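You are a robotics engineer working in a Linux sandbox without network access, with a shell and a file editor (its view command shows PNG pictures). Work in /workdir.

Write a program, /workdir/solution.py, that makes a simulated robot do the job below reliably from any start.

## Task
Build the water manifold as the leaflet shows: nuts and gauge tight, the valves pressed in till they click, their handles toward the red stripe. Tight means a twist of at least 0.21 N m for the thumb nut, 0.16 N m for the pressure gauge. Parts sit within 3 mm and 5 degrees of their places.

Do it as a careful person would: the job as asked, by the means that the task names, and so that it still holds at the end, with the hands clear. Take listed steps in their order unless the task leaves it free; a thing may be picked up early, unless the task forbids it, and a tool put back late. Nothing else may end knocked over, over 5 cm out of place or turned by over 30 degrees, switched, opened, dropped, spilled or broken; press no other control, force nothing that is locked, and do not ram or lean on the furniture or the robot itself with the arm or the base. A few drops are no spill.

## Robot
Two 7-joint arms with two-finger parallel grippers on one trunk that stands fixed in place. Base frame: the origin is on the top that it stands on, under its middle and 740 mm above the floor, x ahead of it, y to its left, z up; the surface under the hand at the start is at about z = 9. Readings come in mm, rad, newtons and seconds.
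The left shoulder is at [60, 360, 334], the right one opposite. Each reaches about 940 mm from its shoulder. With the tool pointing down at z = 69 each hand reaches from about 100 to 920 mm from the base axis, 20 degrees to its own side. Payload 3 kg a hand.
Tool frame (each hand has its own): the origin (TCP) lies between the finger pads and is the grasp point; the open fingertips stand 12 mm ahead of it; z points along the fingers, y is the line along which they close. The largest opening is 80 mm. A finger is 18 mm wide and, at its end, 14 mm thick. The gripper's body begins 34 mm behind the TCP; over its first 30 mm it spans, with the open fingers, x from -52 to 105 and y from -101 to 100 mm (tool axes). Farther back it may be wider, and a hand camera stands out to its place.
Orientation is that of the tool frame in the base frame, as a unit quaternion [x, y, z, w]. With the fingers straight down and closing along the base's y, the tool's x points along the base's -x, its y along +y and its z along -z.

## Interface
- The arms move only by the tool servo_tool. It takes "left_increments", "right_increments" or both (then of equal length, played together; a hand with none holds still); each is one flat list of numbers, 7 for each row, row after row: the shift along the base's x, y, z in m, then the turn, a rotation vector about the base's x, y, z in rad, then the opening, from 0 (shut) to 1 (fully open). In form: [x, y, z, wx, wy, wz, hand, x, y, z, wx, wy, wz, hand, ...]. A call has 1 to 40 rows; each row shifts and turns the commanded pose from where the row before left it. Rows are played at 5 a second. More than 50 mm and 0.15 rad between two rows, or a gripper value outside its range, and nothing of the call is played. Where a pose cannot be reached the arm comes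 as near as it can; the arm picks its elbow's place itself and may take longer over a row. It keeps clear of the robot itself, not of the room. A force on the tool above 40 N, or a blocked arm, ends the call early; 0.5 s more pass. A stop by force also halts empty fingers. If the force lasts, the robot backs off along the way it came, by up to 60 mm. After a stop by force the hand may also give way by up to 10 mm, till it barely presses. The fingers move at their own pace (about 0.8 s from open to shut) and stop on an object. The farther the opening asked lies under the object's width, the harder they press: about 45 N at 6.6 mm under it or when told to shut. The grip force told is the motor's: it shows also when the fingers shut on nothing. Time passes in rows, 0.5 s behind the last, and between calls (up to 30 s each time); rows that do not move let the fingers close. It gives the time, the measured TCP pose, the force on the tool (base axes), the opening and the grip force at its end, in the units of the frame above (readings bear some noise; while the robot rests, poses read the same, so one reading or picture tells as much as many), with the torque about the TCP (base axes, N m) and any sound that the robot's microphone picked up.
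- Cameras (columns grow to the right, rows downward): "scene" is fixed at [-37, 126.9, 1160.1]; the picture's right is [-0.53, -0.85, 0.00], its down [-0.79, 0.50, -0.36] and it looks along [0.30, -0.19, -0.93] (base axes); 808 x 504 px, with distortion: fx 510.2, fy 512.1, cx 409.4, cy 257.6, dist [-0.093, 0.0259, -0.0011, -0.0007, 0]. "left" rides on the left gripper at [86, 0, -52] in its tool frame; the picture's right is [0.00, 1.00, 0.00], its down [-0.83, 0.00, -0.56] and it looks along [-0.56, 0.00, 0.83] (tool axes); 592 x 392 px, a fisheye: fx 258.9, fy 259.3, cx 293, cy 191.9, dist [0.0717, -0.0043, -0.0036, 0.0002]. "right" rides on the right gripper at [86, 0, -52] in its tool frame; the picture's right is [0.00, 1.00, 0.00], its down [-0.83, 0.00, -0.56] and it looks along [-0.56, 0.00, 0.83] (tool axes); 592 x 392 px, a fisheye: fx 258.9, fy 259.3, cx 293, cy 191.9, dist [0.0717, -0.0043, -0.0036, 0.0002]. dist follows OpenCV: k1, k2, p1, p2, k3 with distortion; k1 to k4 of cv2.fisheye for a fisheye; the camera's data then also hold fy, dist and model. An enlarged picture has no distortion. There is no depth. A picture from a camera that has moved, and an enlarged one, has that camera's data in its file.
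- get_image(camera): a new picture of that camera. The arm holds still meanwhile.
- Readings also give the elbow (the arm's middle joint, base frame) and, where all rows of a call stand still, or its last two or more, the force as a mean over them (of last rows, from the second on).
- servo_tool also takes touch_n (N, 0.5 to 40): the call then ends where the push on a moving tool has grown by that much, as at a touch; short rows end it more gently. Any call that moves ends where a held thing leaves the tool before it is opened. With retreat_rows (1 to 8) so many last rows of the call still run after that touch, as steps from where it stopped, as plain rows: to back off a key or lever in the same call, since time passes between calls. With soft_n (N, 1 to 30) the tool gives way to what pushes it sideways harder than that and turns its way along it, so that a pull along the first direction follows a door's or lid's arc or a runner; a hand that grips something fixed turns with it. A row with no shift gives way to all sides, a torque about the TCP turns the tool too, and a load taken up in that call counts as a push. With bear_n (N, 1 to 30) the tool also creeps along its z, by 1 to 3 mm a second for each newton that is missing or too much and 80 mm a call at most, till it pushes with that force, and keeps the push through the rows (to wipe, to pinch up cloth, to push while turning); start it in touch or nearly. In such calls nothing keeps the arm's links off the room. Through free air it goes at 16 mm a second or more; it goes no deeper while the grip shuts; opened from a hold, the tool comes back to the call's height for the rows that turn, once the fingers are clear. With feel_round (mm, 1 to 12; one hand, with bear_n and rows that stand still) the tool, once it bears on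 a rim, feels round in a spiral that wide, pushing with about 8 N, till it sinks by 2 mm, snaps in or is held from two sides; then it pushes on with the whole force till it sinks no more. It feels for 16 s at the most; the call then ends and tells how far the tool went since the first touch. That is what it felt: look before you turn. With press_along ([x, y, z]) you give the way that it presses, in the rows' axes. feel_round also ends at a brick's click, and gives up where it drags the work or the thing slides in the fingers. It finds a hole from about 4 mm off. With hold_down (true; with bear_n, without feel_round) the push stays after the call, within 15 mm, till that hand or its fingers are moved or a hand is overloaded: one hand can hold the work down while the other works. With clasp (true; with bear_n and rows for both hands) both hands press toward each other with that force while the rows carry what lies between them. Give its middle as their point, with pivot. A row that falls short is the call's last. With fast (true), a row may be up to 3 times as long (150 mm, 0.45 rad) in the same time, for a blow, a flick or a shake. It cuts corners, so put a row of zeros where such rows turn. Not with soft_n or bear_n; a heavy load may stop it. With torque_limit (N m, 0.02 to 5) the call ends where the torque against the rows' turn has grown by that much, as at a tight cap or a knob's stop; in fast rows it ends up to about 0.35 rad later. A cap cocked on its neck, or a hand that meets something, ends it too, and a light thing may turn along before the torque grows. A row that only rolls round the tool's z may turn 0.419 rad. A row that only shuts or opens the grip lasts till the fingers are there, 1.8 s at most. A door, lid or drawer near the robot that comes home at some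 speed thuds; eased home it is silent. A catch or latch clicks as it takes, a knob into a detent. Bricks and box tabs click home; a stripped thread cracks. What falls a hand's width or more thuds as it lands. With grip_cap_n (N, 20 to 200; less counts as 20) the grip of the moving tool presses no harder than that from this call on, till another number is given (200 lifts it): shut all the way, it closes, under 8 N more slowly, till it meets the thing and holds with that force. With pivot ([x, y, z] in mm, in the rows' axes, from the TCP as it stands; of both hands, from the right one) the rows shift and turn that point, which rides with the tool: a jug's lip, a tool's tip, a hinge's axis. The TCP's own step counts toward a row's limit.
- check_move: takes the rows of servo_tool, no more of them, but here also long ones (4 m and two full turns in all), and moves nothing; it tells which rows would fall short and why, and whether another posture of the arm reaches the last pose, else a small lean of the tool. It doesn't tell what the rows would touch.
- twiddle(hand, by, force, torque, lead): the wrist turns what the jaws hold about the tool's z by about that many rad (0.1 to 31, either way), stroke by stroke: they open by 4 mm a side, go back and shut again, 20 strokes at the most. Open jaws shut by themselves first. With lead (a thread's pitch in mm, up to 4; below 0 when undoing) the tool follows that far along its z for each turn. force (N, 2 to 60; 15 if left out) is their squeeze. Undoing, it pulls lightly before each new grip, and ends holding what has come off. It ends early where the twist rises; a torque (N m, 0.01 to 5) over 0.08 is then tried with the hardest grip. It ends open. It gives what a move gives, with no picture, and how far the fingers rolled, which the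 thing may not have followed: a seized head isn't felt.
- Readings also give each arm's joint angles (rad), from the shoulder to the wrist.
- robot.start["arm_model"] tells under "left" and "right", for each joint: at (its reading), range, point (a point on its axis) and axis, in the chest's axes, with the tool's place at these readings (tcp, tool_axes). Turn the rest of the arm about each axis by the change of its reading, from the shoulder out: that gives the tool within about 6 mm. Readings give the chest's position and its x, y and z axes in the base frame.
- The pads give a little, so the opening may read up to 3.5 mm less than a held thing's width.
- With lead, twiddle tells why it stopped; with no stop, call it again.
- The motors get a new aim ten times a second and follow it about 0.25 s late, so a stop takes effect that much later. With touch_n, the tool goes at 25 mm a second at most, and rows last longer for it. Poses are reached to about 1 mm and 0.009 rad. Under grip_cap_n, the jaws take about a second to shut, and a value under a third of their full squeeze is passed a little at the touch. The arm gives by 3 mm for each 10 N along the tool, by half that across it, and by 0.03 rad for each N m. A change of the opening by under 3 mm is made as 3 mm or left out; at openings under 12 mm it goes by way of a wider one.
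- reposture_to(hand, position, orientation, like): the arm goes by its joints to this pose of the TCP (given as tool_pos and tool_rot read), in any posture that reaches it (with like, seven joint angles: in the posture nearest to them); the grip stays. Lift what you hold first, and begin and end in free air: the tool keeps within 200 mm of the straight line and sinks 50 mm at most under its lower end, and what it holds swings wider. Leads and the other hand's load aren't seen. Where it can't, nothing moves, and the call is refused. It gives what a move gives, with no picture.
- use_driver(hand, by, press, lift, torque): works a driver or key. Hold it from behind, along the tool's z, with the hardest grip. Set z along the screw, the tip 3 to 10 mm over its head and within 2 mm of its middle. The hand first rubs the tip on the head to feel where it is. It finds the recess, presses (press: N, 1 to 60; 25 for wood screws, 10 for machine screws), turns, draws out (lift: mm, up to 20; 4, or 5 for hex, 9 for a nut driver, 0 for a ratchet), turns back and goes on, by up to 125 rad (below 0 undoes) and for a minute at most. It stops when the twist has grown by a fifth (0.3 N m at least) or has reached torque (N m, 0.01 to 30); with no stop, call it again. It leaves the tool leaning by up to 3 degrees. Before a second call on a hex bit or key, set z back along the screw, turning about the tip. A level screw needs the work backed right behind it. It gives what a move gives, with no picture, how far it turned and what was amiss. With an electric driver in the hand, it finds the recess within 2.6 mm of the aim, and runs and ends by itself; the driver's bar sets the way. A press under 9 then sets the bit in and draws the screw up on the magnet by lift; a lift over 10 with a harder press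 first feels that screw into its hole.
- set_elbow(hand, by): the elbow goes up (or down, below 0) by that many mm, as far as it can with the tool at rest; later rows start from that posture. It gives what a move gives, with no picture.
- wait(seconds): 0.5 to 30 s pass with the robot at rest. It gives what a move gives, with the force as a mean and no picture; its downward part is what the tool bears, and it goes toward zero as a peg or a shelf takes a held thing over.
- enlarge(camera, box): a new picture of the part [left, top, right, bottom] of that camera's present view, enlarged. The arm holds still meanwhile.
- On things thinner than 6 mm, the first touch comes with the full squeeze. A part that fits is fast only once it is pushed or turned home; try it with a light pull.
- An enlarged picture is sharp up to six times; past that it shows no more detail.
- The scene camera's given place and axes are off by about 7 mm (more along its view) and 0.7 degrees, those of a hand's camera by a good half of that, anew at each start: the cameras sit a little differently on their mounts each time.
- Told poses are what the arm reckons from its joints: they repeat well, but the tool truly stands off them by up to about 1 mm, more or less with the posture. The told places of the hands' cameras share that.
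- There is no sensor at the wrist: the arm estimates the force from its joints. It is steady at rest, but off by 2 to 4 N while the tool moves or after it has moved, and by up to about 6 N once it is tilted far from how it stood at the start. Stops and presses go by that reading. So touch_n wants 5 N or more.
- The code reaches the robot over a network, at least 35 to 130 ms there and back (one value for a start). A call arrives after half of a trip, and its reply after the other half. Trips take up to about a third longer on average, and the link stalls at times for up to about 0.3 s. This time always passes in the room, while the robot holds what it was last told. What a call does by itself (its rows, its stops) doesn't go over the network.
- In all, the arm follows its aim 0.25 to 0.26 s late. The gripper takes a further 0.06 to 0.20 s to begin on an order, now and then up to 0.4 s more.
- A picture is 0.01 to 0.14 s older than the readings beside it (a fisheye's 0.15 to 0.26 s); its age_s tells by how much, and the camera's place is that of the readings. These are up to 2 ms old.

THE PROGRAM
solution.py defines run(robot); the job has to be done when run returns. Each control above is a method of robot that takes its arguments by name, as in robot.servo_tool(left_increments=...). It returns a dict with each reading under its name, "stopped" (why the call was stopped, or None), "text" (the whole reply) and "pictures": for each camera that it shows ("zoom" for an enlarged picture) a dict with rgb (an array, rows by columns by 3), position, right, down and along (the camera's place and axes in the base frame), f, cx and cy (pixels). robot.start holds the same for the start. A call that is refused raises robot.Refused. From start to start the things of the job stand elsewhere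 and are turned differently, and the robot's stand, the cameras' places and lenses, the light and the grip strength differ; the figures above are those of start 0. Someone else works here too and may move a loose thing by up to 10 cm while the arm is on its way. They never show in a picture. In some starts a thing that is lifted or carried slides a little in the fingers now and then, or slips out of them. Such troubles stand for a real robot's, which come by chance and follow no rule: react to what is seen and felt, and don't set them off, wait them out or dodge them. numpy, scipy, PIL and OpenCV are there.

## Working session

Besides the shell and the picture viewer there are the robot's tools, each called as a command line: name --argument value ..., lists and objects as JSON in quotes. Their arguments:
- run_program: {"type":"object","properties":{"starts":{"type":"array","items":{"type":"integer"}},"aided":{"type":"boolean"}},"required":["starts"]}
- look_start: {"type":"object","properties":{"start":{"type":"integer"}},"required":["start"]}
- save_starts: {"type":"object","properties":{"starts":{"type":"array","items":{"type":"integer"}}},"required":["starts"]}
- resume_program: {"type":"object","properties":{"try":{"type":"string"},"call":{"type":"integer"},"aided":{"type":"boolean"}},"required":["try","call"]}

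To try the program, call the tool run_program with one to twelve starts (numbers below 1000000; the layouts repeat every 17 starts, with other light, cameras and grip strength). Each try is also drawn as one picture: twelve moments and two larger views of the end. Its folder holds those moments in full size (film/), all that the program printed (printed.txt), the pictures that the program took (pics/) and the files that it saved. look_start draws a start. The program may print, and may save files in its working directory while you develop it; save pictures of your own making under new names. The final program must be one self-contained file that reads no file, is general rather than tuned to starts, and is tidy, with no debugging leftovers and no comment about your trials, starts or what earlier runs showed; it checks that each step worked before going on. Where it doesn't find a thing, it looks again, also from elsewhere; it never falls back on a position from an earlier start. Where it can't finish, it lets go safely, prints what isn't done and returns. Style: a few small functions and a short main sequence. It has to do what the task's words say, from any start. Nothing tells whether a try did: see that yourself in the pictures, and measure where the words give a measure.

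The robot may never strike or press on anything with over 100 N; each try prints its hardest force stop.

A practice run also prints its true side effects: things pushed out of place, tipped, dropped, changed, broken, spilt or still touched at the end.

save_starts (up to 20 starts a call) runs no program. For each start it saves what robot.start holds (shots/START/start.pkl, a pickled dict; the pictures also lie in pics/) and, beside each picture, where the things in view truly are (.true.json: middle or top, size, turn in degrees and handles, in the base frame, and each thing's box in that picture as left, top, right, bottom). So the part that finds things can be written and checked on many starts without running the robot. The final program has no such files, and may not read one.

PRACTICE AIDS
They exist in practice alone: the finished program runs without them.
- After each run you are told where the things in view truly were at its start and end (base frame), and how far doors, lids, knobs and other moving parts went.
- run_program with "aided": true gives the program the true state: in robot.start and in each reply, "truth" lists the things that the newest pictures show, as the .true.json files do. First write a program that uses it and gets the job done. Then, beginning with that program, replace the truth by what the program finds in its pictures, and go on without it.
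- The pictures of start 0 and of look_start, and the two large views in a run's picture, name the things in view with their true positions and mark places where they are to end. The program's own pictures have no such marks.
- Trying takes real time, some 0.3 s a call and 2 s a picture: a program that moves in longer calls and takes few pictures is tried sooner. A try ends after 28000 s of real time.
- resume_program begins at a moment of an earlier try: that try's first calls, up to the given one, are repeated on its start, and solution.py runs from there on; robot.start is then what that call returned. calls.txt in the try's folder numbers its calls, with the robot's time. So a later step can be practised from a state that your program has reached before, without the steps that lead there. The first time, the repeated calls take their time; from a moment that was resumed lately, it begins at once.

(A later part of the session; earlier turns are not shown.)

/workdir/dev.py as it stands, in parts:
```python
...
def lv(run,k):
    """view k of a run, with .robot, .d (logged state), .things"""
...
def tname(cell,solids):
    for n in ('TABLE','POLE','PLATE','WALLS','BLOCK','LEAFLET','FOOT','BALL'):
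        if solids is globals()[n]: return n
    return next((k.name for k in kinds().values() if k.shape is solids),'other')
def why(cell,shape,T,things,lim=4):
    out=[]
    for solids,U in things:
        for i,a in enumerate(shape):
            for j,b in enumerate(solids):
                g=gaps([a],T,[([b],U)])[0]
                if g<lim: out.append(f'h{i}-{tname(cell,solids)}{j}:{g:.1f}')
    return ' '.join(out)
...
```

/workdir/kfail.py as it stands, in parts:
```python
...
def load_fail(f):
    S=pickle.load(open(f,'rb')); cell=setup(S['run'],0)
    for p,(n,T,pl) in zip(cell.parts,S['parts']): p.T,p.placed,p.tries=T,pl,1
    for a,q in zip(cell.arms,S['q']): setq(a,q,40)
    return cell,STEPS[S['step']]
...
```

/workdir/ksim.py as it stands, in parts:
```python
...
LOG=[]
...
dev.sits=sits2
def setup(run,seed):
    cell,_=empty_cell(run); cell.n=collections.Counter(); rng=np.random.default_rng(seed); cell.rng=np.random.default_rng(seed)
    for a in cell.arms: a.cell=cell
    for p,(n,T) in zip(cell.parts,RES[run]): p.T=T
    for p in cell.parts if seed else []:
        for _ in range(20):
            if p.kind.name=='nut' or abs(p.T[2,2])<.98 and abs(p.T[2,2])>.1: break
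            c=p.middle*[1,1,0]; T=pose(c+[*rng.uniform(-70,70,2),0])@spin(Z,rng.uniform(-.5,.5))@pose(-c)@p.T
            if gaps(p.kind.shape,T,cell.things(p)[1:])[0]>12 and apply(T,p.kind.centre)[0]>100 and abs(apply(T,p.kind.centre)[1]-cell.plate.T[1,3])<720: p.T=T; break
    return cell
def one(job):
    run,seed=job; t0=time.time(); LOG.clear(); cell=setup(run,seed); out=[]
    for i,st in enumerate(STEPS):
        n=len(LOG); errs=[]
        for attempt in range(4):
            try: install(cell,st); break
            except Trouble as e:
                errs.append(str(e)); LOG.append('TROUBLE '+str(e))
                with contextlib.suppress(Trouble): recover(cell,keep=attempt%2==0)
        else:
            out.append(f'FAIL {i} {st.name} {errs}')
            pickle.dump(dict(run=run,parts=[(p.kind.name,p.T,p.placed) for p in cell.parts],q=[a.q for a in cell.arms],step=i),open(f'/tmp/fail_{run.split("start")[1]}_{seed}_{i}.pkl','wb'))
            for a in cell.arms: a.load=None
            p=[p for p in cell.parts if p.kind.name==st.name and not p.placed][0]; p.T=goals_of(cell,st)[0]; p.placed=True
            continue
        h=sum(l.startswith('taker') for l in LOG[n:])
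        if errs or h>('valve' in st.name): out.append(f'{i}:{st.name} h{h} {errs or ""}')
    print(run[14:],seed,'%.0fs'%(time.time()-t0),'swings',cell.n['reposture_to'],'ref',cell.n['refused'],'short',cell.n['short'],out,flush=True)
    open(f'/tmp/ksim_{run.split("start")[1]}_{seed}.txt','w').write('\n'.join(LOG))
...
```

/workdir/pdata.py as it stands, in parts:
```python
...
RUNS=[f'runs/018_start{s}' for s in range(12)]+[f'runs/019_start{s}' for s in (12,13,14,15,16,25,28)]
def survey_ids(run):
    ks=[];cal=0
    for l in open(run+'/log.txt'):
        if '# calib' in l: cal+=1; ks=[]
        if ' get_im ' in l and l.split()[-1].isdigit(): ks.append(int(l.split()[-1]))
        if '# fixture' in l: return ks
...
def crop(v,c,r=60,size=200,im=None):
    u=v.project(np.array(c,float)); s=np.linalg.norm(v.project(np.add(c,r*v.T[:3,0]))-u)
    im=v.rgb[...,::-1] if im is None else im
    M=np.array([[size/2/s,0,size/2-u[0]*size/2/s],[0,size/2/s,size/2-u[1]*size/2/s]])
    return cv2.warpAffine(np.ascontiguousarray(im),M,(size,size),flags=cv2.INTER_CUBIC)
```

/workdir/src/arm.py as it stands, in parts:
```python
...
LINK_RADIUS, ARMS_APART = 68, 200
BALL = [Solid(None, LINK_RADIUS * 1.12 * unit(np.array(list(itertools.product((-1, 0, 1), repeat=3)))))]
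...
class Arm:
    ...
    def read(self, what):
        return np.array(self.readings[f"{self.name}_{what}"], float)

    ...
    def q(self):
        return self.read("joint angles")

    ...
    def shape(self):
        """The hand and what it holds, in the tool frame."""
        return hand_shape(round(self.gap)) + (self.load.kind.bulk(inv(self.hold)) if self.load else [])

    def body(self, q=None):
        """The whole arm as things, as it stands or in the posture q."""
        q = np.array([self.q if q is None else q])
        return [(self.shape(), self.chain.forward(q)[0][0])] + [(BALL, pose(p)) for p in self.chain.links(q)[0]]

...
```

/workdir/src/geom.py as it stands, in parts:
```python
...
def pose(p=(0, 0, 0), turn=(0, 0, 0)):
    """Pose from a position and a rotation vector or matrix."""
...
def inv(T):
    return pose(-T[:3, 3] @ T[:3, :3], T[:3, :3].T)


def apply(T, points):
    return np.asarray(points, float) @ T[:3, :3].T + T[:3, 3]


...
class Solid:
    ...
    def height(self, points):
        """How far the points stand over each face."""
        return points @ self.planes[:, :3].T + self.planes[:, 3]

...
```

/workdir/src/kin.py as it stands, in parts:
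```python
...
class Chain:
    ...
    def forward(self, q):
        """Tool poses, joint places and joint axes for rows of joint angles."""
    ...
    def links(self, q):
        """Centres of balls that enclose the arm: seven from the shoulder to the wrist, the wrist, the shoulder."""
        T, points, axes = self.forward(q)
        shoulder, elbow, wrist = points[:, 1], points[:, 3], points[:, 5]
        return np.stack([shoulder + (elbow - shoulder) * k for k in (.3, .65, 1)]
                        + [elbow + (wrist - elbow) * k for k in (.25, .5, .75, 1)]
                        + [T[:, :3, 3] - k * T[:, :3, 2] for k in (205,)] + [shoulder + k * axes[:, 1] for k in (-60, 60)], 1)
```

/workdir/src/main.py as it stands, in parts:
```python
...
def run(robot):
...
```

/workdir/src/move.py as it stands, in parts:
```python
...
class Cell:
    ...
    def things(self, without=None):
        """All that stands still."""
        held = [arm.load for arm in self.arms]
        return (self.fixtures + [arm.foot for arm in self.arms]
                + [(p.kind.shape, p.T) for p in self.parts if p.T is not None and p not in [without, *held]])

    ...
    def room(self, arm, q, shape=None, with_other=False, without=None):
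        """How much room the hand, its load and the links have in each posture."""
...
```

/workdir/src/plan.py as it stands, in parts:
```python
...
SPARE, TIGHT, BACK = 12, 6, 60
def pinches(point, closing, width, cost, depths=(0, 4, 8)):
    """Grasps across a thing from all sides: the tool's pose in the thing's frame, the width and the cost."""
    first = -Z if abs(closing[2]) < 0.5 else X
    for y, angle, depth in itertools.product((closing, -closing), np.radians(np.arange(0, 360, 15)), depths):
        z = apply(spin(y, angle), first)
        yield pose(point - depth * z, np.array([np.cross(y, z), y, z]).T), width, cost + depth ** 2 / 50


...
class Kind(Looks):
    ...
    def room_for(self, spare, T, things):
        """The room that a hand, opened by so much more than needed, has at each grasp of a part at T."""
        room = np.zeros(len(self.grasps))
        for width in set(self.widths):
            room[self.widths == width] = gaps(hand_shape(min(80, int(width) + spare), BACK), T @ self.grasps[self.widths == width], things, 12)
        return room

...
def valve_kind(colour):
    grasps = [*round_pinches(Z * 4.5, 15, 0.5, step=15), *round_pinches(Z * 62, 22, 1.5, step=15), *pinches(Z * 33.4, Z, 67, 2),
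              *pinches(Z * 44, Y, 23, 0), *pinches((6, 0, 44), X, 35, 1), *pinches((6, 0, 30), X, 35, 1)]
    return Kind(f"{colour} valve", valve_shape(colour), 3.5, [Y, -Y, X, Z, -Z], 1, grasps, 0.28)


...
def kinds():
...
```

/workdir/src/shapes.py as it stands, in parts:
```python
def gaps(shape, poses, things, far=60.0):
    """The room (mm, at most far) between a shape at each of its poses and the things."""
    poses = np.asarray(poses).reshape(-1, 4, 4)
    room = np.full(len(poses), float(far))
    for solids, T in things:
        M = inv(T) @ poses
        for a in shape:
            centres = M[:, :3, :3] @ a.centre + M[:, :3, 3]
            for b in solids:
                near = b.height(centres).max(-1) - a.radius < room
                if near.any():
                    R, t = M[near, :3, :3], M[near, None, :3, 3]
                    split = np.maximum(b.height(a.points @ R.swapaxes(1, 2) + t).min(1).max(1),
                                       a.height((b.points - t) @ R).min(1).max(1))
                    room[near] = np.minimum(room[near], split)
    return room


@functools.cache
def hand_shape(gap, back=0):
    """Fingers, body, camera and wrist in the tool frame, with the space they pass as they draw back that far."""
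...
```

```bash
cd /workdir && export OMP_NUM_THREADS=1 OPENBLAS_NUM_THREADS=1 && python3 - <<'E'
s=open('src/shapes.py').read()
old=s[s.index("    room = np.full(len(poses), float(far))"):s.index("@functools.cache\ndef hand_shape")]
new='''    room, centres, radii = np.full(len(poses), float(far)), np.array([a.centre for a in shape]), [a.radius for a in shape]
    for solids, T in things:
        M = inv(T) @ poses
        places = centres @ M[:, :3, :3].swapaxes(1, 2) + M[:, None, :3, 3]
        for b in solids:
            close = b.height(places).max(-1) - radii < room[:, None]
            for k in np.flatnonzero(close.any(0)):
                a, near = shape[k], close[:, k]
                R, t = M[near, :3, :3], M[near, None, :3, 3]
                split = np.maximum(b.height(a.points @ R.swapaxes(1, 2) + t).min(1).max(1),
                                   a.height((b.points - t) @ R).min(1).max(1))
                room[near] = np.minimum(room[near], split)
    return room


'''
s=s.replace(old,new); open('src/shapes.py','w').write(s)
E
cat > /tmp/a.py <<'E'
import sys; sys.path.insert(0,'/workdir')
from kfail import *
cell,st=load_fail('/tmp/fail_6_0_12.pkl'); kind=kinds()[st.name]
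part=[p for p in cell.parts if p.kind is kind and not p.placed][0]
print(part.T, (inv(cell.plate.T)@part.T)[:3,3], cell.fixtures[4][1][:3,3],cell.fixtures[5][1][:3,3])
nar=kind.room_for(TIGHT,part.T,cell.things(part))
for k in np.argsort(-nar)[:8]:
    print(nar[k],kind.widths[k],kind.grasps[k][:3,3],(part.T@kind.grasps[k])[:3,2],why(cell,hand_shape(int(kind.widths[k])+TIGHT,BACK),part.T@kind.grasps[k],cell.things(part),1))
from pdata import *
vs=[lv(RUNS[6],k) for k in survey_ids(RUNS[6])]
vs.sort(key=lambda v:np.linalg.norm((v.T[:3,3]-part.middle)[:2]))
cv2.imwrite('/tmp/o.png',np.hstack([crop(v,part.middle,130,400) for v in vs[:3]]))
E
python3 /tmp/a.py
```

```text
[[  0.95   0.    -0.32 474.17]
 [ -0.32  -0.    -0.95  -4.8 ]
 [ -0.     1.    -0.    12.19]
 [  0.     0.     0.     1.  ]] [ 133.82 -114.25   12.09] [ 403.14 -227.13   -0.04] [614.76 104.94  -0.01]
-3.5370989164115443 15 [4.   6.93 4.5 ] [-0.47  0.16 -0.87] h0-TABLE0:-3.5 h2-TABLE0:-0.0
-3.537098916411548 15 [4.   6.93 4.5 ] [-0.47  0.16 -0.87] h1-TABLE0:-3.5 h2-TABLE0:-0.0
-4.514689227109186 67 [ 0.   8.  33.4] [-0.  0. -1.] h0-PLATE0:-4.5 h2-strap0:0.1 h2-strap2:0.1
-4.688289227109226 67 [ 0.   4.  33.4] [-0.  0. -1.] h0-PLATE0:-4.7 h2-strap0:0.1 h2-strap2:0.1 h2-strap5:0.1
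-4.861889227109213 67 [ 0.   0.  33.4] [-0.  0. -1.] h0-TABLE0:0.2 h1-TABLE0:0.2 h0-PLATE0:-4.9 h2-strap0:0.1 h2-strap2:0.1 h2-strap5:0.1
-5.297728091836092 67 [ 2.07  7.73 33.4 ] [-0.25  0.08 -0.97] h0-PLATE0:-5.3
-5.357024304176406 67 [ 4.    6.93 33.4 ] [-0.47  0.16 -0.87] h1-PLATE0:-5.4 h3-gauge3:-1.8 h3-gauge4:-1.7
-6.2826355670609075 67 [ 1.04  3.86 33.4 ] [-0.25  0.08 -0.97] h0-PLATE0:-6.3
```

View /tmp/o.png

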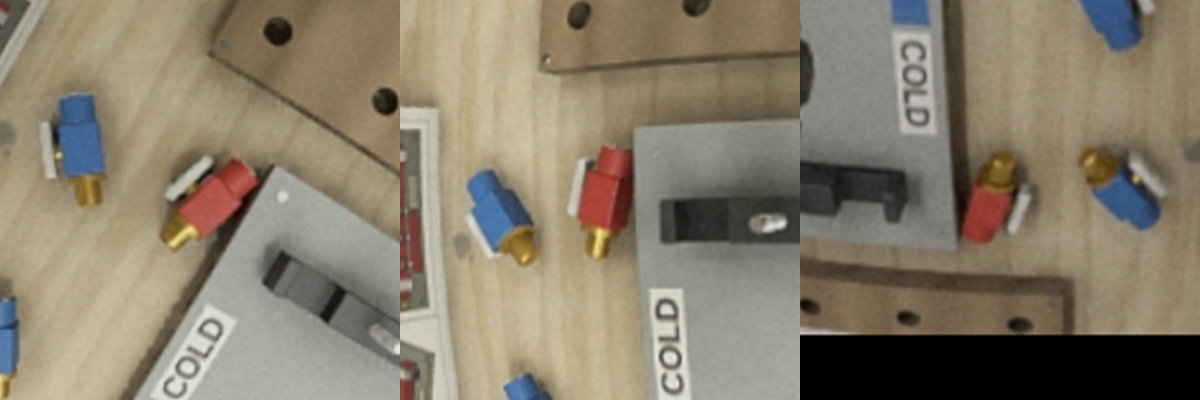

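```bash
cd /workdir && export OMP_NUM_THREADS=1 OPENBLAS_NUM_THREADS=1 && python3 - <<'E'
s=open('src/plan.py').read()
s=s.replace("""*pinches((6, 0, 30), X, 35, 1)]
""","""*pinches((6, 0, 30), X, 35, 1)]
    grasps += [grasp for x in (-6, 6) for grasp in pinches((x, 0, 33.4), Z, 67, 3.5, (4, 8))]
""")
open('src/plan.py','w').write(s)
E
grep -n -B8 -A3 TROUBLE /tmp/ksim_1_0.txt | cut -c1-220 | head -40; grep -n -B5 -A3 TROUBLE /tmp/ksim_0_0.txt | cut -c1-220 | head -50;  grep -n -B5 -A3 TROUBLE /tmp/ksim_3_0.txt | cut -c1-220 | head -30; time timeout 560 python3 ksim.py 0 6 8 9 10 11 12 13 14 15 16 2>&1 | cut -c1-900
```

```text
4-hold blue bar [0. 0. 0.] [ 0.  0. -0.] q 1.00 
5-aim [0. 0. 0.] q 1.00
6-hold blue bar [-0. -0.  0.] [0. 0. 0.] q 1.00 
7-aim [0. 0. 0.] q 1.00
8-left [ 0.  0. -3.]
9-pick red bar left 41 [ 0.  8. 20.] [ 0.  0. -1.] [ 0.  0. -1.]
10-last look [0. 0. 0.] [0. 0. 0.] q 1.00 
11-hold red bar [-0.  0.  0.] [0. 0. 0.] q 1.00 
12:TROUBLE the left arm has no free way
13:TROUBLE the left arm has no free way
14-pick red bar right 41 [ 0.  8. 31.] [ 0.  0. -1.] [ 0. -0. -1.]
15-last look [0. 0. 0.] [0. 0. 0.] q 1.00 
16-hold red bar [0. 0. 0.] [0. 0. 0.] q 1.00 
121-aim [0. 0. 0.] q 1.00
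122-hold red valve [0. 0. 0.] [ 0. -0.  0.] q 1.00 
123-aim [0. 0. 0.] q 1.00
124-left [ 0. -0.  4.]
125-pick red valve right 79 [-2.07  7.73 33.4 ] [ 0.26 -0.97  0.  ] [-0.24  0.1  -0.97]
126:TROUBLE no way was found
127-pick red valve right 79 [-2.07  7.73 33.4 ] [ 0.26 -0.97  0.  ] [-0.24  0.1  -0.97]
128:TROUBLE no way was found
129-pick red valve right 79 [-2.07  7.73 33.4 ] [ 0.26 -0.97  0.  ] [-0.24  0.1  -0.97]
130-last look [0. 0. 0.] [0. 0. 0.] q 1.00 
131-hold red valve [-0. -0. -0.] [0. 0. 0.] q 1.00 
20-hold strap [-0.  0.  0.] [-0. -0. -0.] q 1.00 
21-aim [0. 0. 0.] q 1.00
22-hold strap [0. 0. 0.] [ 0. -0. -0.] q 1.00 
23-aim [0. 0. 0.] q 1.00
24-left [ 0.  0. -3.]
25:TROUBLE no way was found
26-pick strap left 36 [ 0.  0. 15.] [ 0.  0. -1.] [ 0.  0. -1.]
27-last look [0. 0. 0.] [0. 0. 0.] q 1.00 
28-hold strap [-0.  0.  0.] [0. 0. 0.] q 1.00 
6 0 72s swings 161 ref 0 short 0 ['12:red valve h2 ']
8 0 114s swings 192 ref 0 short 0 ["FAIL 1 red bar ['the left arm has no free way', 'the left arm has no free way', 'the left arm has no free way', 'the left arm has no free way']", '6:gauge h1 ', "10:red valve h1 ['no way was found']", "FAIL 12 red valve ['no way was found', 'no way was found', 'no way was found', 'no way was found']"]
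9 0 81s swings 191 ref 2 short 0 ["1:red bar h0 ['the left arm has no free way', 'the left arm has no free way']", "2:strap h0 ['no way was found']", "FAIL 3 strap ['no way was found', 'no way was found', 'no way was found', 'no way was found']", "FAIL 9 blue valve ['no way was found', 'no way was found', 'no way was found', 'no way was found']"]
10 0 64s swings 167 ref 0 short 0 []
11 0 88s swings 162 ref 0 short 0 ["1:red bar h0 ['the left arm has no free way', 'the left arm has no free way', 'the left arm has no free way']"]
12 0 99s swings 178 ref 0 short 0 ["1:red bar h0 ['the left arm has no free way', 'the left arm has no free way']", "3:strap h0 ['the left arm has no free way']", '6:gauge h1 ', '10:red valve h2 ']
14 0 59s swings 158 ref 0 short 0 ['6:gauge h1 ']
13 0 129s swings 201 ref 0 short 0 ['8:blue valve h2 ', "11:red valve h2 ['no way was found']", "FAIL 12 red valve ['no way was found', 'no way was found', 'no way was found', 'no way was found']"]
15 0 61s swings 141 ref 0 short 0 ['11:red valve h2 ']
16 0 76s swings 174 ref 0 short 0 ['6:gauge h1 ', '11:red valve h2 ']
real	7m27.516s
user	13m48.667s
sys	0m0.709s
```

```bash
cd /workdir && export OMP_NUM_THREADS=1 OPENBLAS_NUM_THREADS=1 && python3 - <<'E'
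s=open('ksim.py').read()
s=s.replace("def setup(run,seed):",'''def blame(cell,arm,q):
    other=cell.other(arm); q=q[None]; tool=arm.chain.forward(q)[0]; links=arm.chain.links(q); theirs=other.chain.links(other.q[None])[0,[*range(7),8,9]]
    out=why(cell,arm.shape(),tool,cell.things()+[(BALL,pose(arm.chain.point[1]))],6)+' |o '+why(cell,arm.shape(),tool,other.body()[:1],6)+' |f '+why(cell,arm.shape(),tool,[other.foot]+[(BALL,pose(p)) for p in theirs],18)
    D=np.linalg.norm(links[0,:7,None]-theirs,axis=2)
    if D.min()<206: out+=' links%s %.0f'%(np.unravel_index(D.argmin(),D.shape),D.min())
    for solids,T in cell.things()+other.body()[:1]:
        for j,solid in enumerate(solids):
            g=solid.height(apply(inv(T),links[0,:8])).max(1)-LINK_RADIUS
            if T is not arm.foot[1] and g.min()<6: out+=' L%d-%s%d:%.0f'%(g.argmin(),tname(cell,solids),j,g.min())
    return out
_fw=dev.find_way
def fw(cell,arm,goal):
    w=_fw(cell,arm,goal)
    if w is None:
        r=cell.room(arm,np.array([arm.q,goal]),with_other=True)
        LOG.append(f'NOWAY {arm.name} {sys._getframe(2).f_code.co_name} rooms {r} from {arm.T[:3,3]} to {arm.chain.forward(goal[None])[0][0][:3,3]} q {goal} other {cell.other(arm).q}\\n   A: {blame(cell,arm,arm.q)}\\n   B: {blame(cell,arm,goal)}')
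    return w
dev.find_way=fw
_ftw=dev.first_that_works
def ftw(action,options):
    try: return _ftw(action,options)
    except Trouble: LOG.append(f'EXHAUSTED {sys._getframe(1).f_code.co_name} {len(options)}'); raise
dev.first_that_works=ftw
def setup(run,seed):''')
s=s.replace('''                errs.append(str(e)); LOG.append('TROUBLE '+str(e))
''','''                errs.append(str(e)[-11:]); LOG.append(f'TROUBLE {i} '+str(e))
                if attempt==0: pickle.dump(dict(run=run,parts=[(p.kind.name,p.T,p.placed) for p in cell.parts],q=[a.q for a in cell.arms],step=i),open(f'/tmp/fail_{run.split("start")[1]}_{seed}_{i}.pkl','wb'))
''')
open('ksim.py','w').write(s)
E
time timeout 560 python3 ksim.py 0 8 9 11 12 13 3 2>&1 | cut -c1-900; for s in 8 9 11 12 13 3; do echo == $s; grep -A2 "NOWAY\|EXHAU\|TROUB" /tmp/ksim_${s}_0.txt | grep -v "^hold\|^aim\|^left\|^last\|^--" | awk '!s[substr($0,1,60)]++' | cut -c1-250 | head -24; done
```

```text
3 0 83s swings 155 ref 0 short 1 ["3:strap h0 ['y was found']"]
8 0 114s swings 192 ref 0 short 0 ["FAIL 1 red bar ['no free way', 'no free way', 'no free way', 'no free way']", '6:gauge h1 ', "10:red valve h1 ['y was found']", "FAIL 12 red valve ['y was found', 'y was found', 'y was found', 'y was found']"]
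9 0 81s swings 191 ref 2 short 0 ["1:red bar h0 ['no free way', 'no free way']", "2:strap h0 ['y was found']", "FAIL 3 strap ['y was found', 'y was found', 'y was found', 'y was found']", "FAIL 9 blue valve ['y was found', 'y was found', 'y was found', 'y was found']"]
11 0 90s swings 162 ref 0 short 0 ["1:red bar h0 ['no free way', 'no free way', 'no free way']"]
12 0 97s swings 178 ref 0 short 0 ["1:red bar h0 ['no free way', 'no free way']", "3:strap h0 ['no free way']", '6:gauge h1 ', '10:red valve h2 ']
13 0 130s swings 201 ref 0 short 0 ['8:blue valve h2 ', "11:red valve h2 ['y was found']", "FAIL 12 red valve ['y was found', 'y was found', 'y was found', 'y was found']"]
== 8
NOWAY left travel rooms [66.89 40.64] from [557.55 266.51 120.55] to [294.95 -81.94 129.65] q [ 0.9   0.21  0.17  2.4  -0.07  0.54 -0.44] other [-0.17 -0.5   0.    2.4   0.    1.24  0.  ]
   A:  |o  |f 
   B:  |o  |f 
TROUBLE 1 the left arm has no free way
pick red bar left 41 [ 0.    5.15 30.63] [ 0.    0.26 -0.97] [-0.26 -0.   -0.97]
NOWAY left travel rooms [51.79 40.64] from [465.39 210.06 116.63] to [294.95 -84.8  140.27] q [ 0.97  0.28  0.15  2.2  -0.2   0.91 -0.31] other [-0.35 -0.5   0.    2.4   0.    1.24  0.  ]
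pick strap left 36 [ 1.29  0.   17.83] [-0.26  0.   -0.97] [-0.21 -0.14 -0.97]
NOWAY left travel rooms [88.   17.42] from [273.85 236.57 622.26] to [224.22 337.75  75.85] q [-1.04  0.42  1.14  2.8   2.59 -0.42 -1.91] other [ 0.17 -0.5   0.    2.4   0.    1.24 -1.5 ]
NOWAY right first_that_works rooms [44.6  67.92] from [ 339.79 -225.12  139.12] to [ 306.85 -360.02  622.25] q [ 0.   -0.8   0.    2.    0.    1.94 -1.5 ] other [ 0.52 -0.5   0.    2.4   0.    1.24  0.  ]
NOWAY right first_that_works rooms [44.6 88. ] from [ 339.79 -225.12  139.12] to [ 306.87 -360.06  622.25] q [ 0.   -0.8   0.    2.    0.    1.94  0.  ] other [ 0.52 -0.5   0.    2.4   0.    1.24  0.  ]
NOWAY right travel rooms [88.   53.01] from [ 303.13 -317.2   622.25] to [ 637.79 -470.4   161.04] q [ 0.05  0.43 -0.17  1.94 -0.34  0.96 -0.93] other [ 0.87 -0.5   0.    2.4   0.    1.24 -1.5 ]
NOWAY right travel rooms [88.   59.03] from [ 303.13 -317.2   622.25] to [ 619.01 -465.3   161.04] q [-0.13  0.3   0.02  2.16 -0.6   0.73 -1.23] other [ 0.87 -0.5   0.    2.4   0.    1.24 -1.5 ]
NOWAY right travel rooms [88.   34.19] from [ 303.13 -317.2   622.25] to [ 651.51 -484.21  161.04] q [-0.03  0.54 -0.13  1.73 -0.18  1.18 -0.58] other [ 0.87 -0.5   0.    2.4   0.    1.24 -1.5 ]
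NOWAY right travel rooms [88.   53.11] from [ 303.13 -317.2   622.25] to [ 637.57 -535.52  161.04] q [-0.25  0.54 -0.13  1.73  0.32  1.2   0.51] other [ 0.87 -0.5   0.    2.4   0.    1.24 -1.5 ]
NOWAY right travel rooms [88. 88.] from [ 303.13 -317.2   622.25] to [ 618.76 -540.5   161.04] q [-0.29  0.42 -0.12  1.94  0.48  0.99  0.86] other [ 0.87 -0.5   0.    2.4   0.    1.24 -1.5 ]
EXHAUSTED pick_up 0
TROUBLE 10 no way was found
pick red valve right 47 [ 6.    7.73 27.93] [ 0.   -0.97  0.26] [ 0.25 -0.06 -0.97]
NOWAY right travel rooms [88.   18.32] from [ 292.   -275.64  622.25] to [ 235.16 -353.71   77.95] q [ 0.33  0.28 -0.62  2.77 -2.56 -0.46  1.35] other [ 0.87 -0.5   0.    2.4   0.    1.24 -1.5 ]
TROUBLE 12 no way was found
NOWAY left travel rooms [ 73.78 -11.47] from [259.57  14.48 397.7 ] to [ 237.86 -409.42  142.26] q [ 1.1   1.1   0.3   0.9   0.16  1.2  -1.69] other [-0.7  -0.8   0.    2.    0.    1.94 -1.5 ]
   B:  |o  |f  links(np.int64(6), np.int64(8)) 189
NOWAY left travel rooms [ 73.78 -16.09] from [259.57  14.48 397.7 ] to [ 235.93 -402.88  142.24] q [ 1.06  1.02  0.34  1.05  0.15  1.09 -1.62] other [-0.7  -0.8   0.    2.    0.    1.94 -1.5 ]
   B:  |o  |f  links(np.int64(6), np.int64(8)) 184
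== 9
NOWAY left travel rooms [88.   40.68] from [248.71 678.81 120.35] to [294.47 317.76 129.76] q [ 1.62  0.16 -1.56  2.7  -2.77 -0.46  1.29] other [ 0.   -0.5   0.    2.4  -0.    1.25  0.  ]
   A:  |o  |f 
   B:  |o  |f 
TROUBLE 1 the left arm has no free way
pick red bar right 41 [ 0.   10.85 30.63] [ 0.   -0.26 -0.97] [-0.26 -0.   -0.97]
NOWAY left travel rooms [66.26 56.76] from [303.07 402.78 622.61] to [512.72 317.72 172.93] q [ 0.35  0.14 -0.19  2.31 -0.22  1.02 -0.46] other [ 0.52 -0.5   0.    2.4   0.    1.24  0.  ]
EXHAUSTED pick_up 0
TROUBLE 2 no way was found
pick strap left 36 [ 1.29  0.   17.83] [-0.26  0.   -0.97] [-0.1  -0.24 -0.97]
TROUBLE 3 no way was found
pick nut left 43 [ 0.   0.  15.5] [ 0.  0. -1.] [ 0. -0. -1.]
NOWAY right first_that_works rooms [82.62 33.2 ] from [ 527.16 -160.99  161.1 ] to [ 302.89 -317.22  622.53] q [ 0.17 -0.8   0.    2.    0.    1.94  0.  ] other [ 0.61 -0.66 -0.78  2.86 -0.66  0.94 -0.73]
NOWAY right meet rooms [33.2  28.95] from [ 302.87 -317.2   622.53] to [364.19 -31.68 165.26] q [0.36 0.14 0.12 2.73 2.04 1.23 0.15] other [ 0.56 -0.06  0.24  2.77  0.39  0.25 -1.18]
NOWAY right meet rooms [33.2  24.93] from [ 302.87 -317.2   622.53] to [429.09 -65.49 209.94] q [-0.32 -0.02  0.76  2.57  1.48  0.94  0.49] other [-0.07  0.24  0.65  2.71 -0.48 -0.33 -0.36]
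TROUBLE 9 no way was found
pick red valve left 47 [ 6.    7.73 27.93] [ 0.   -0.97  0.26] [-0.25  0.06 -0.97]
== 11
NOWAY left travel rooms [77.89 40.68] from [206.82 579.89 120.29] to [295.48 318.   129.8 ] q [ 1.61  0.17 -1.56  2.7  -2.77 -0.47  1.28] other [ 0.   -0.5  -0.    2.4   0.    1.25  0.  ]
   A:  |o  |f 
   B:  |o  |f 
TROUBLE 1 the left arm has no free way
pick red bar left 41 [ 0.   10.85 30.63] [ 0.   -0.26 -0.97] [ 0.26  0.   -0.97]
NOWAY left travel rooms [57.64 40.68] from [438.49 610.02 116.63] to [295.49 320.86 140.4 ] q [-0.14  0.01 -0.09  2.73 -2.6  -0.52 -2.29] other [ 0.   -0.5  -0.    2.4   0.    1.25  0.  ]
NOWAY left first_that_works rooms [29.61 88.  ] from [295.52 336.38 111.72] to [249.17 518.6  622.13] q [-0.7  -0.8   0.    2.    0.    1.94 -1.5 ] other [ 0.   -0.5  -0.    2.4   0.    1.25  0.  ]
NOWAY right travel rooms [32.48 37.2 ] from [ 303.08 -317.26  622.21] to [ 571.22 -105.66   90.79] q [ 0.4   0.45  0.06  2.14 -0.05  0.55 -0.64] other [ 0.35 -0.5   0.    2.4   0.    1.24 -1.5 ]
NOWAY right meet rooms [32.48 27.39] from [ 303.08 -317.26  622.21] to [428.83  72.12 191.63] q [ 0.54  0.29  0.13  2.16  1.09  0.96 -2.72] other [ 0.33 -0.05  0.21  2.75 -2.08  0.24  1.79]
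NOWAY right first_that_works rooms [28.   32.48] from [ 459.07 -360.13  397.68] to [ 303.12 -317.27  622.21] q [ 0.17 -0.8   0.    2.    0.    1.94  0.  ] other [ 0.84  0.26  0.29  2.28  0.05  0.47 -0.65]
NOWAY right first_that_works rooms [28.   28.01] from [ 459.07 -360.13  397.68] to [ 306.86 -360.12  622.21] q [ 0.   -0.8   0.    2.    0.    1.94  0.  ] other [ 0.84  0.26  0.29  2.28  0.05  0.47 -0.65]
== 12
NOWAY left travel rooms [88.   40.65] from [493.53 660.35 120.4 ] to [294.83 318.34 129.87] q [ 1.62  0.17 -1.57  2.71 -2.76 -0.47  1.28] other [ 0.52 -0.5   0.    2.4   0.    1.24  0.  ]
   A:  |o  |f 
   B:  |o  |f 
TROUBLE 1 the left arm has no free way
NOWAY left travel rooms [88.   84.85] from [493.53 660.35 120.4 ] to [ 468.05 -229.69  105.43] q [ 0.83  0.8   0.17  1.48 -0.16  0.88 -2.09] other [ 0.17 -0.8   0.    2.    0.    1.94  0.  ]
NOWAY left travel rooms [88.   76.51] from [493.53 660.35 120.4 ] to [ 451.55 -229.69  105.43] q [ 1.01  0.76 -0.03  1.53  0.02  0.85  0.97] other [ 0.17 -0.8   0.    2.    0.    1.94  0.  ]
NOWAY right travel rooms [32.33 15.78] from [ 302.84 -317.12  622.35] to [329.35 409.82 191.48] q [ 1.2   0.96  0.06  0.99 -0.06  1.02 -0.  ] other [-0.35 -0.8   0.    2.    0.    1.94  0.  ]
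NOWAY left travel rooms [74.57 28.04] from [494.52 771.56  89.58] to [339.59 175.25 119.42] q [-1.34  0.55  1.68  2.85 -1.05  0.65 -1.84] other [ 0.17 -0.8   0.    2.    0.    1.94  0.  ]
TROUBLE 3 the left arm has no free way
NOWAY right meet rooms [27.57 24.95] from [ 324.66 -313.29  497.48] to [ 401.52 -180.02  187.71] q [ 0.09  0.28 -0.19  2.71  1.61  1.74 -2.47] other [ 0.25  0.32  0.38  2.39  1.95  1.15 -0.94]
NOWAY left first_that_works rooms [46.98 88.  ] from [416.32  91.16 236.16] to [291.77 275.67 622.42] q [ 0.35 -0.8   0.    2.    0.    1.94  0.  ] other [0.18 0.44 0.16 2.48 1.9  1.73 0.22]
NOWAY right first_that_works rooms [63.39 32.33] from [580.65 -79.84 160.98] to [ 302.86 -317.14  622.35] q [ 0.17 -0.8   0.    2.    0.    1.94 -1.5 ] other [-0.02 -0.44 -0.06  2.82 -0.12  1.13 -0.15]
NOWAY left travel rooms [41.72  1.79] from [553.74  29.38 158.36] to [574.34 -10.43  76.24] q [ 0.51  0.63  0.12  1.88 -0.12  0.64 -1.82] other [ 0.17 -0.5   0.    2.4   0.    1.24 -1.5 ]
   B: h3-LEAFLET0:1.8 |o  |f 
== 13
NOWAY left first_that_works rooms [22.95 58.2 ] from [335.24 118.16 103.44] to [303.25 402.82 622.32] q [-0.17 -0.8   0.    2.    0.    1.94  0.  ] other [ 0.35 -0.5   0.    2.4   0.    1.24  0.  ]
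   A:  |o  |f 
   B:  |o  |f 
NOWAY left first_that_works rooms [22.95 24.85] from [335.24 118.16 103.44] to [292.14 444.33 622.32] q [-0.35 -0.8   0.    2.    0.    1.94 -1.5 ] other [ 0.35 -0.5   0.    2.4   0.    1.24  0.  ]
NOWAY left travel rooms [61.88 22.95] from [273.94 483.37 622.32] to [315.34 449.92  80.12] q [ 0.46  0.34 -1.    2.66 -2.35 -0.41 -1.22] other [ 1.05 -0.5   0.    2.4   0.    1.24  0.  ]
NOWAY left first_that_works rooms [27.7  36.34] from [289.84 245.02 119.42] to [325.07 406.61 497.46] q [-0.17 -0.9   0.    2.4   0.    1.64 -1.5 ] other [ 0.35 -0.5   0.    2.4   0.    1.24  0.  ]
NOWAY left first_that_works rooms [27.7  21.94] from [289.84 245.02 119.42] to [303.24 317.05 622.32] q [ 0.17 -0.8   0.    2.    0.    1.94 -1.5 ] other [ 0.35 -0.5   0.    2.4   0.    1.24  0.  ]
NOWAY left first_that_works rooms [27.7  54.59] from [289.84 245.02 119.42] to [306.99 359.96 622.32] q [ 0.   -0.8   0.    2.    0.    1.94  0.  ] other [ 0.35 -0.5   0.    2.4   0.    1.24  0.  ]
NOWAY left first_that_works rooms [27.7 58.2] from [289.84 245.02 119.42] to [303.25 402.82 622.32] q [-0.17 -0.8   0.    2.    0.    1.94  0.  ] other [ 0.35 -0.5   0.    2.4   0.    1.24  0.  ]
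NOWAY left first_that_works rooms [27.7  36.36] from [289.84 245.02 119.42] to [325.05 406.66 497.46] q [-0.17 -0.9   0.    2.4   0.    1.64  0.  ] other [ 0.35 -0.5   0.    2.4   0.    1.24  0.  ]
EXHAUSTED park 5
NOWAY right travel rooms [ 57.44 -73.59] from [ 434.95 -223.59  397.92] to [250.84 241.71 190.65] q [ 1.14  0.39  0.2   1.97 -0.64  0.77 -1.45] other [-0.63  0.2   1.23  2.65  2.7  -0.46 -2.14]
   B:  |o h0-other2:-12.4 h0-other4:-1.9 h1-other2:-4.3 h1-other4:-0.6 h2-other2:3.3 h2-other3:-19.6 h2-other4:-33.2 h3-other4:-69.7 h4-other4:-19.0 |f h4-BALL0:16.6 h4-BALL0:1.5 h3-BALL0:9.3 h4-BALL0:6.2 h3-BALL0:-12.3 h2-BALL0:15.0 h4-BALL0:-2.8 li
NOWAY left first_that_works rooms [27.7  24.85] from [289.84 245.02 119.42] to [292.14 444.33 622.32] q [-0.35 -0.8   0.    2.    0.    1.94 -1.5 ] other [ 0.35 -0.5   0.    2.4   0.    1.24  0.  ]
NOWAY left first_that_works rooms [27.7  55.37] from [289.84 245.02 119.42] to [292.12 444.38 622.32] q [-0.35 -0.8   0.    2.    0.    1.94  0.  ] other [ 0.35 -0.5   0.    2.4   0.    1.24  0.  ]
NOWAY right travel rooms [57.44 -5.62] from [ 434.95 -223.59  397.92] to [286.58 284.11 190.66] q [ 1.27  0.81  0.01  1.17 -0.15  1.51 -0.35] other [-0.35 -0.5   0.    2.4   0.    1.24 -1.5 ]
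   B:  |o  |f  links(np.int64(6), np.int64(7)) 194
NOWAY right first_that_works rooms [57.47 57.09] from [ 452.94 -429.33  397.92] to [ 306.82 -360.01  622.49] q [ 0.   -0.8   0.    2.    0.    1.94  0.  ] other [ 0.37 -0.01  0.71  2.43 -0.41  0.94 -0.82]
NOWAY right first_that_works rooms [57.47 60.71] from [ 452.94 -429.33  397.92] to [ 303.07 -317.16  622.49] q [ 0.17 -0.8   0.    2.    0.    1.94  0.  ] other [ 0.37 -0.01  0.71  2.43 -0.41  0.94 -0.82]
NOWAY right meet rooms [88.   28.95] from [ 218.66 -170.96  622.49] to [ 476.36 -149.17  231.84] q [ 0.08 -0.05  0.19  2.45  0.88  0.97 -0.57] other [ 0.55  0.33  0.19  2.3   2.3   0.72 -2.74]
NOWAY left first_that_works rooms [23.39 21.94] from [350.69 146.02 159.19] to [303.24 317.05 622.32] q [ 0.17 -0.8   0.    2.    0.    1.94 -1.5 ] other [ 0.17 -0.5   0.    2.4   0.    1.24  0.  ]
NOWAY left first_that_works rooms [32.62 31.7 ] from [ 326.41 -128.49  188.44] to [292.09 275.49 622.32] q [ 0.35 -0.8   0.    2.    0.    1.94 -1.5 ] other [-0.1  -0.05  0.25  2.66  0.91  1.18 -2.75]
NOWAY left first_that_works rooms [32.62 21.94] from [ 326.41 -128.49  188.44] to [303.24 317.05 622.32] q [ 0.17 -0.8   0.    2.    0.    1.94 -1.5 ] other [-0.1  -0.05  0.25  2.66  0.91  1.18 -2.75]
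NOWAY left first_that_works rooms [32.62 51.71] from [ 326.41 -128.49  188.44] to [273.89 236.5  622.32] q [ 0.52 -0.8   0.    2.    0.    1.94 -1.5 ] other [-0.1  -0.05  0.25  2.66  0.91  1.18 -2.75]
== 3
NOWAY left travel rooms [55.67 88.  ] from [307.04 360.21 622.41] to [507.41 536.16 172.74] q [-0.16  0.18 -0.13  2.25 -0.29  1.   -0.59] other [ 0.87 -0.5   0.    2.4   0.    1.24 -1.5 ]
   A:  |o  |f 
   B:  |o  |f 
EXHAUSTED go_look 8
TROUBLE 3 no way was found
NOWAY right travel rooms [59.19 29.99] from [ 303.3  -316.88  622.38] to [ 229.65 -413.98   74.27] q [-0.47  0.27  0.54  2.78  2.52 -0.44 -2.98] other [ 0.52 -0.5   0.    2.4   0.    1.24 -1.5 ]
real	5m33.801s
user	9m47.629s
sys	0m0.649s
```

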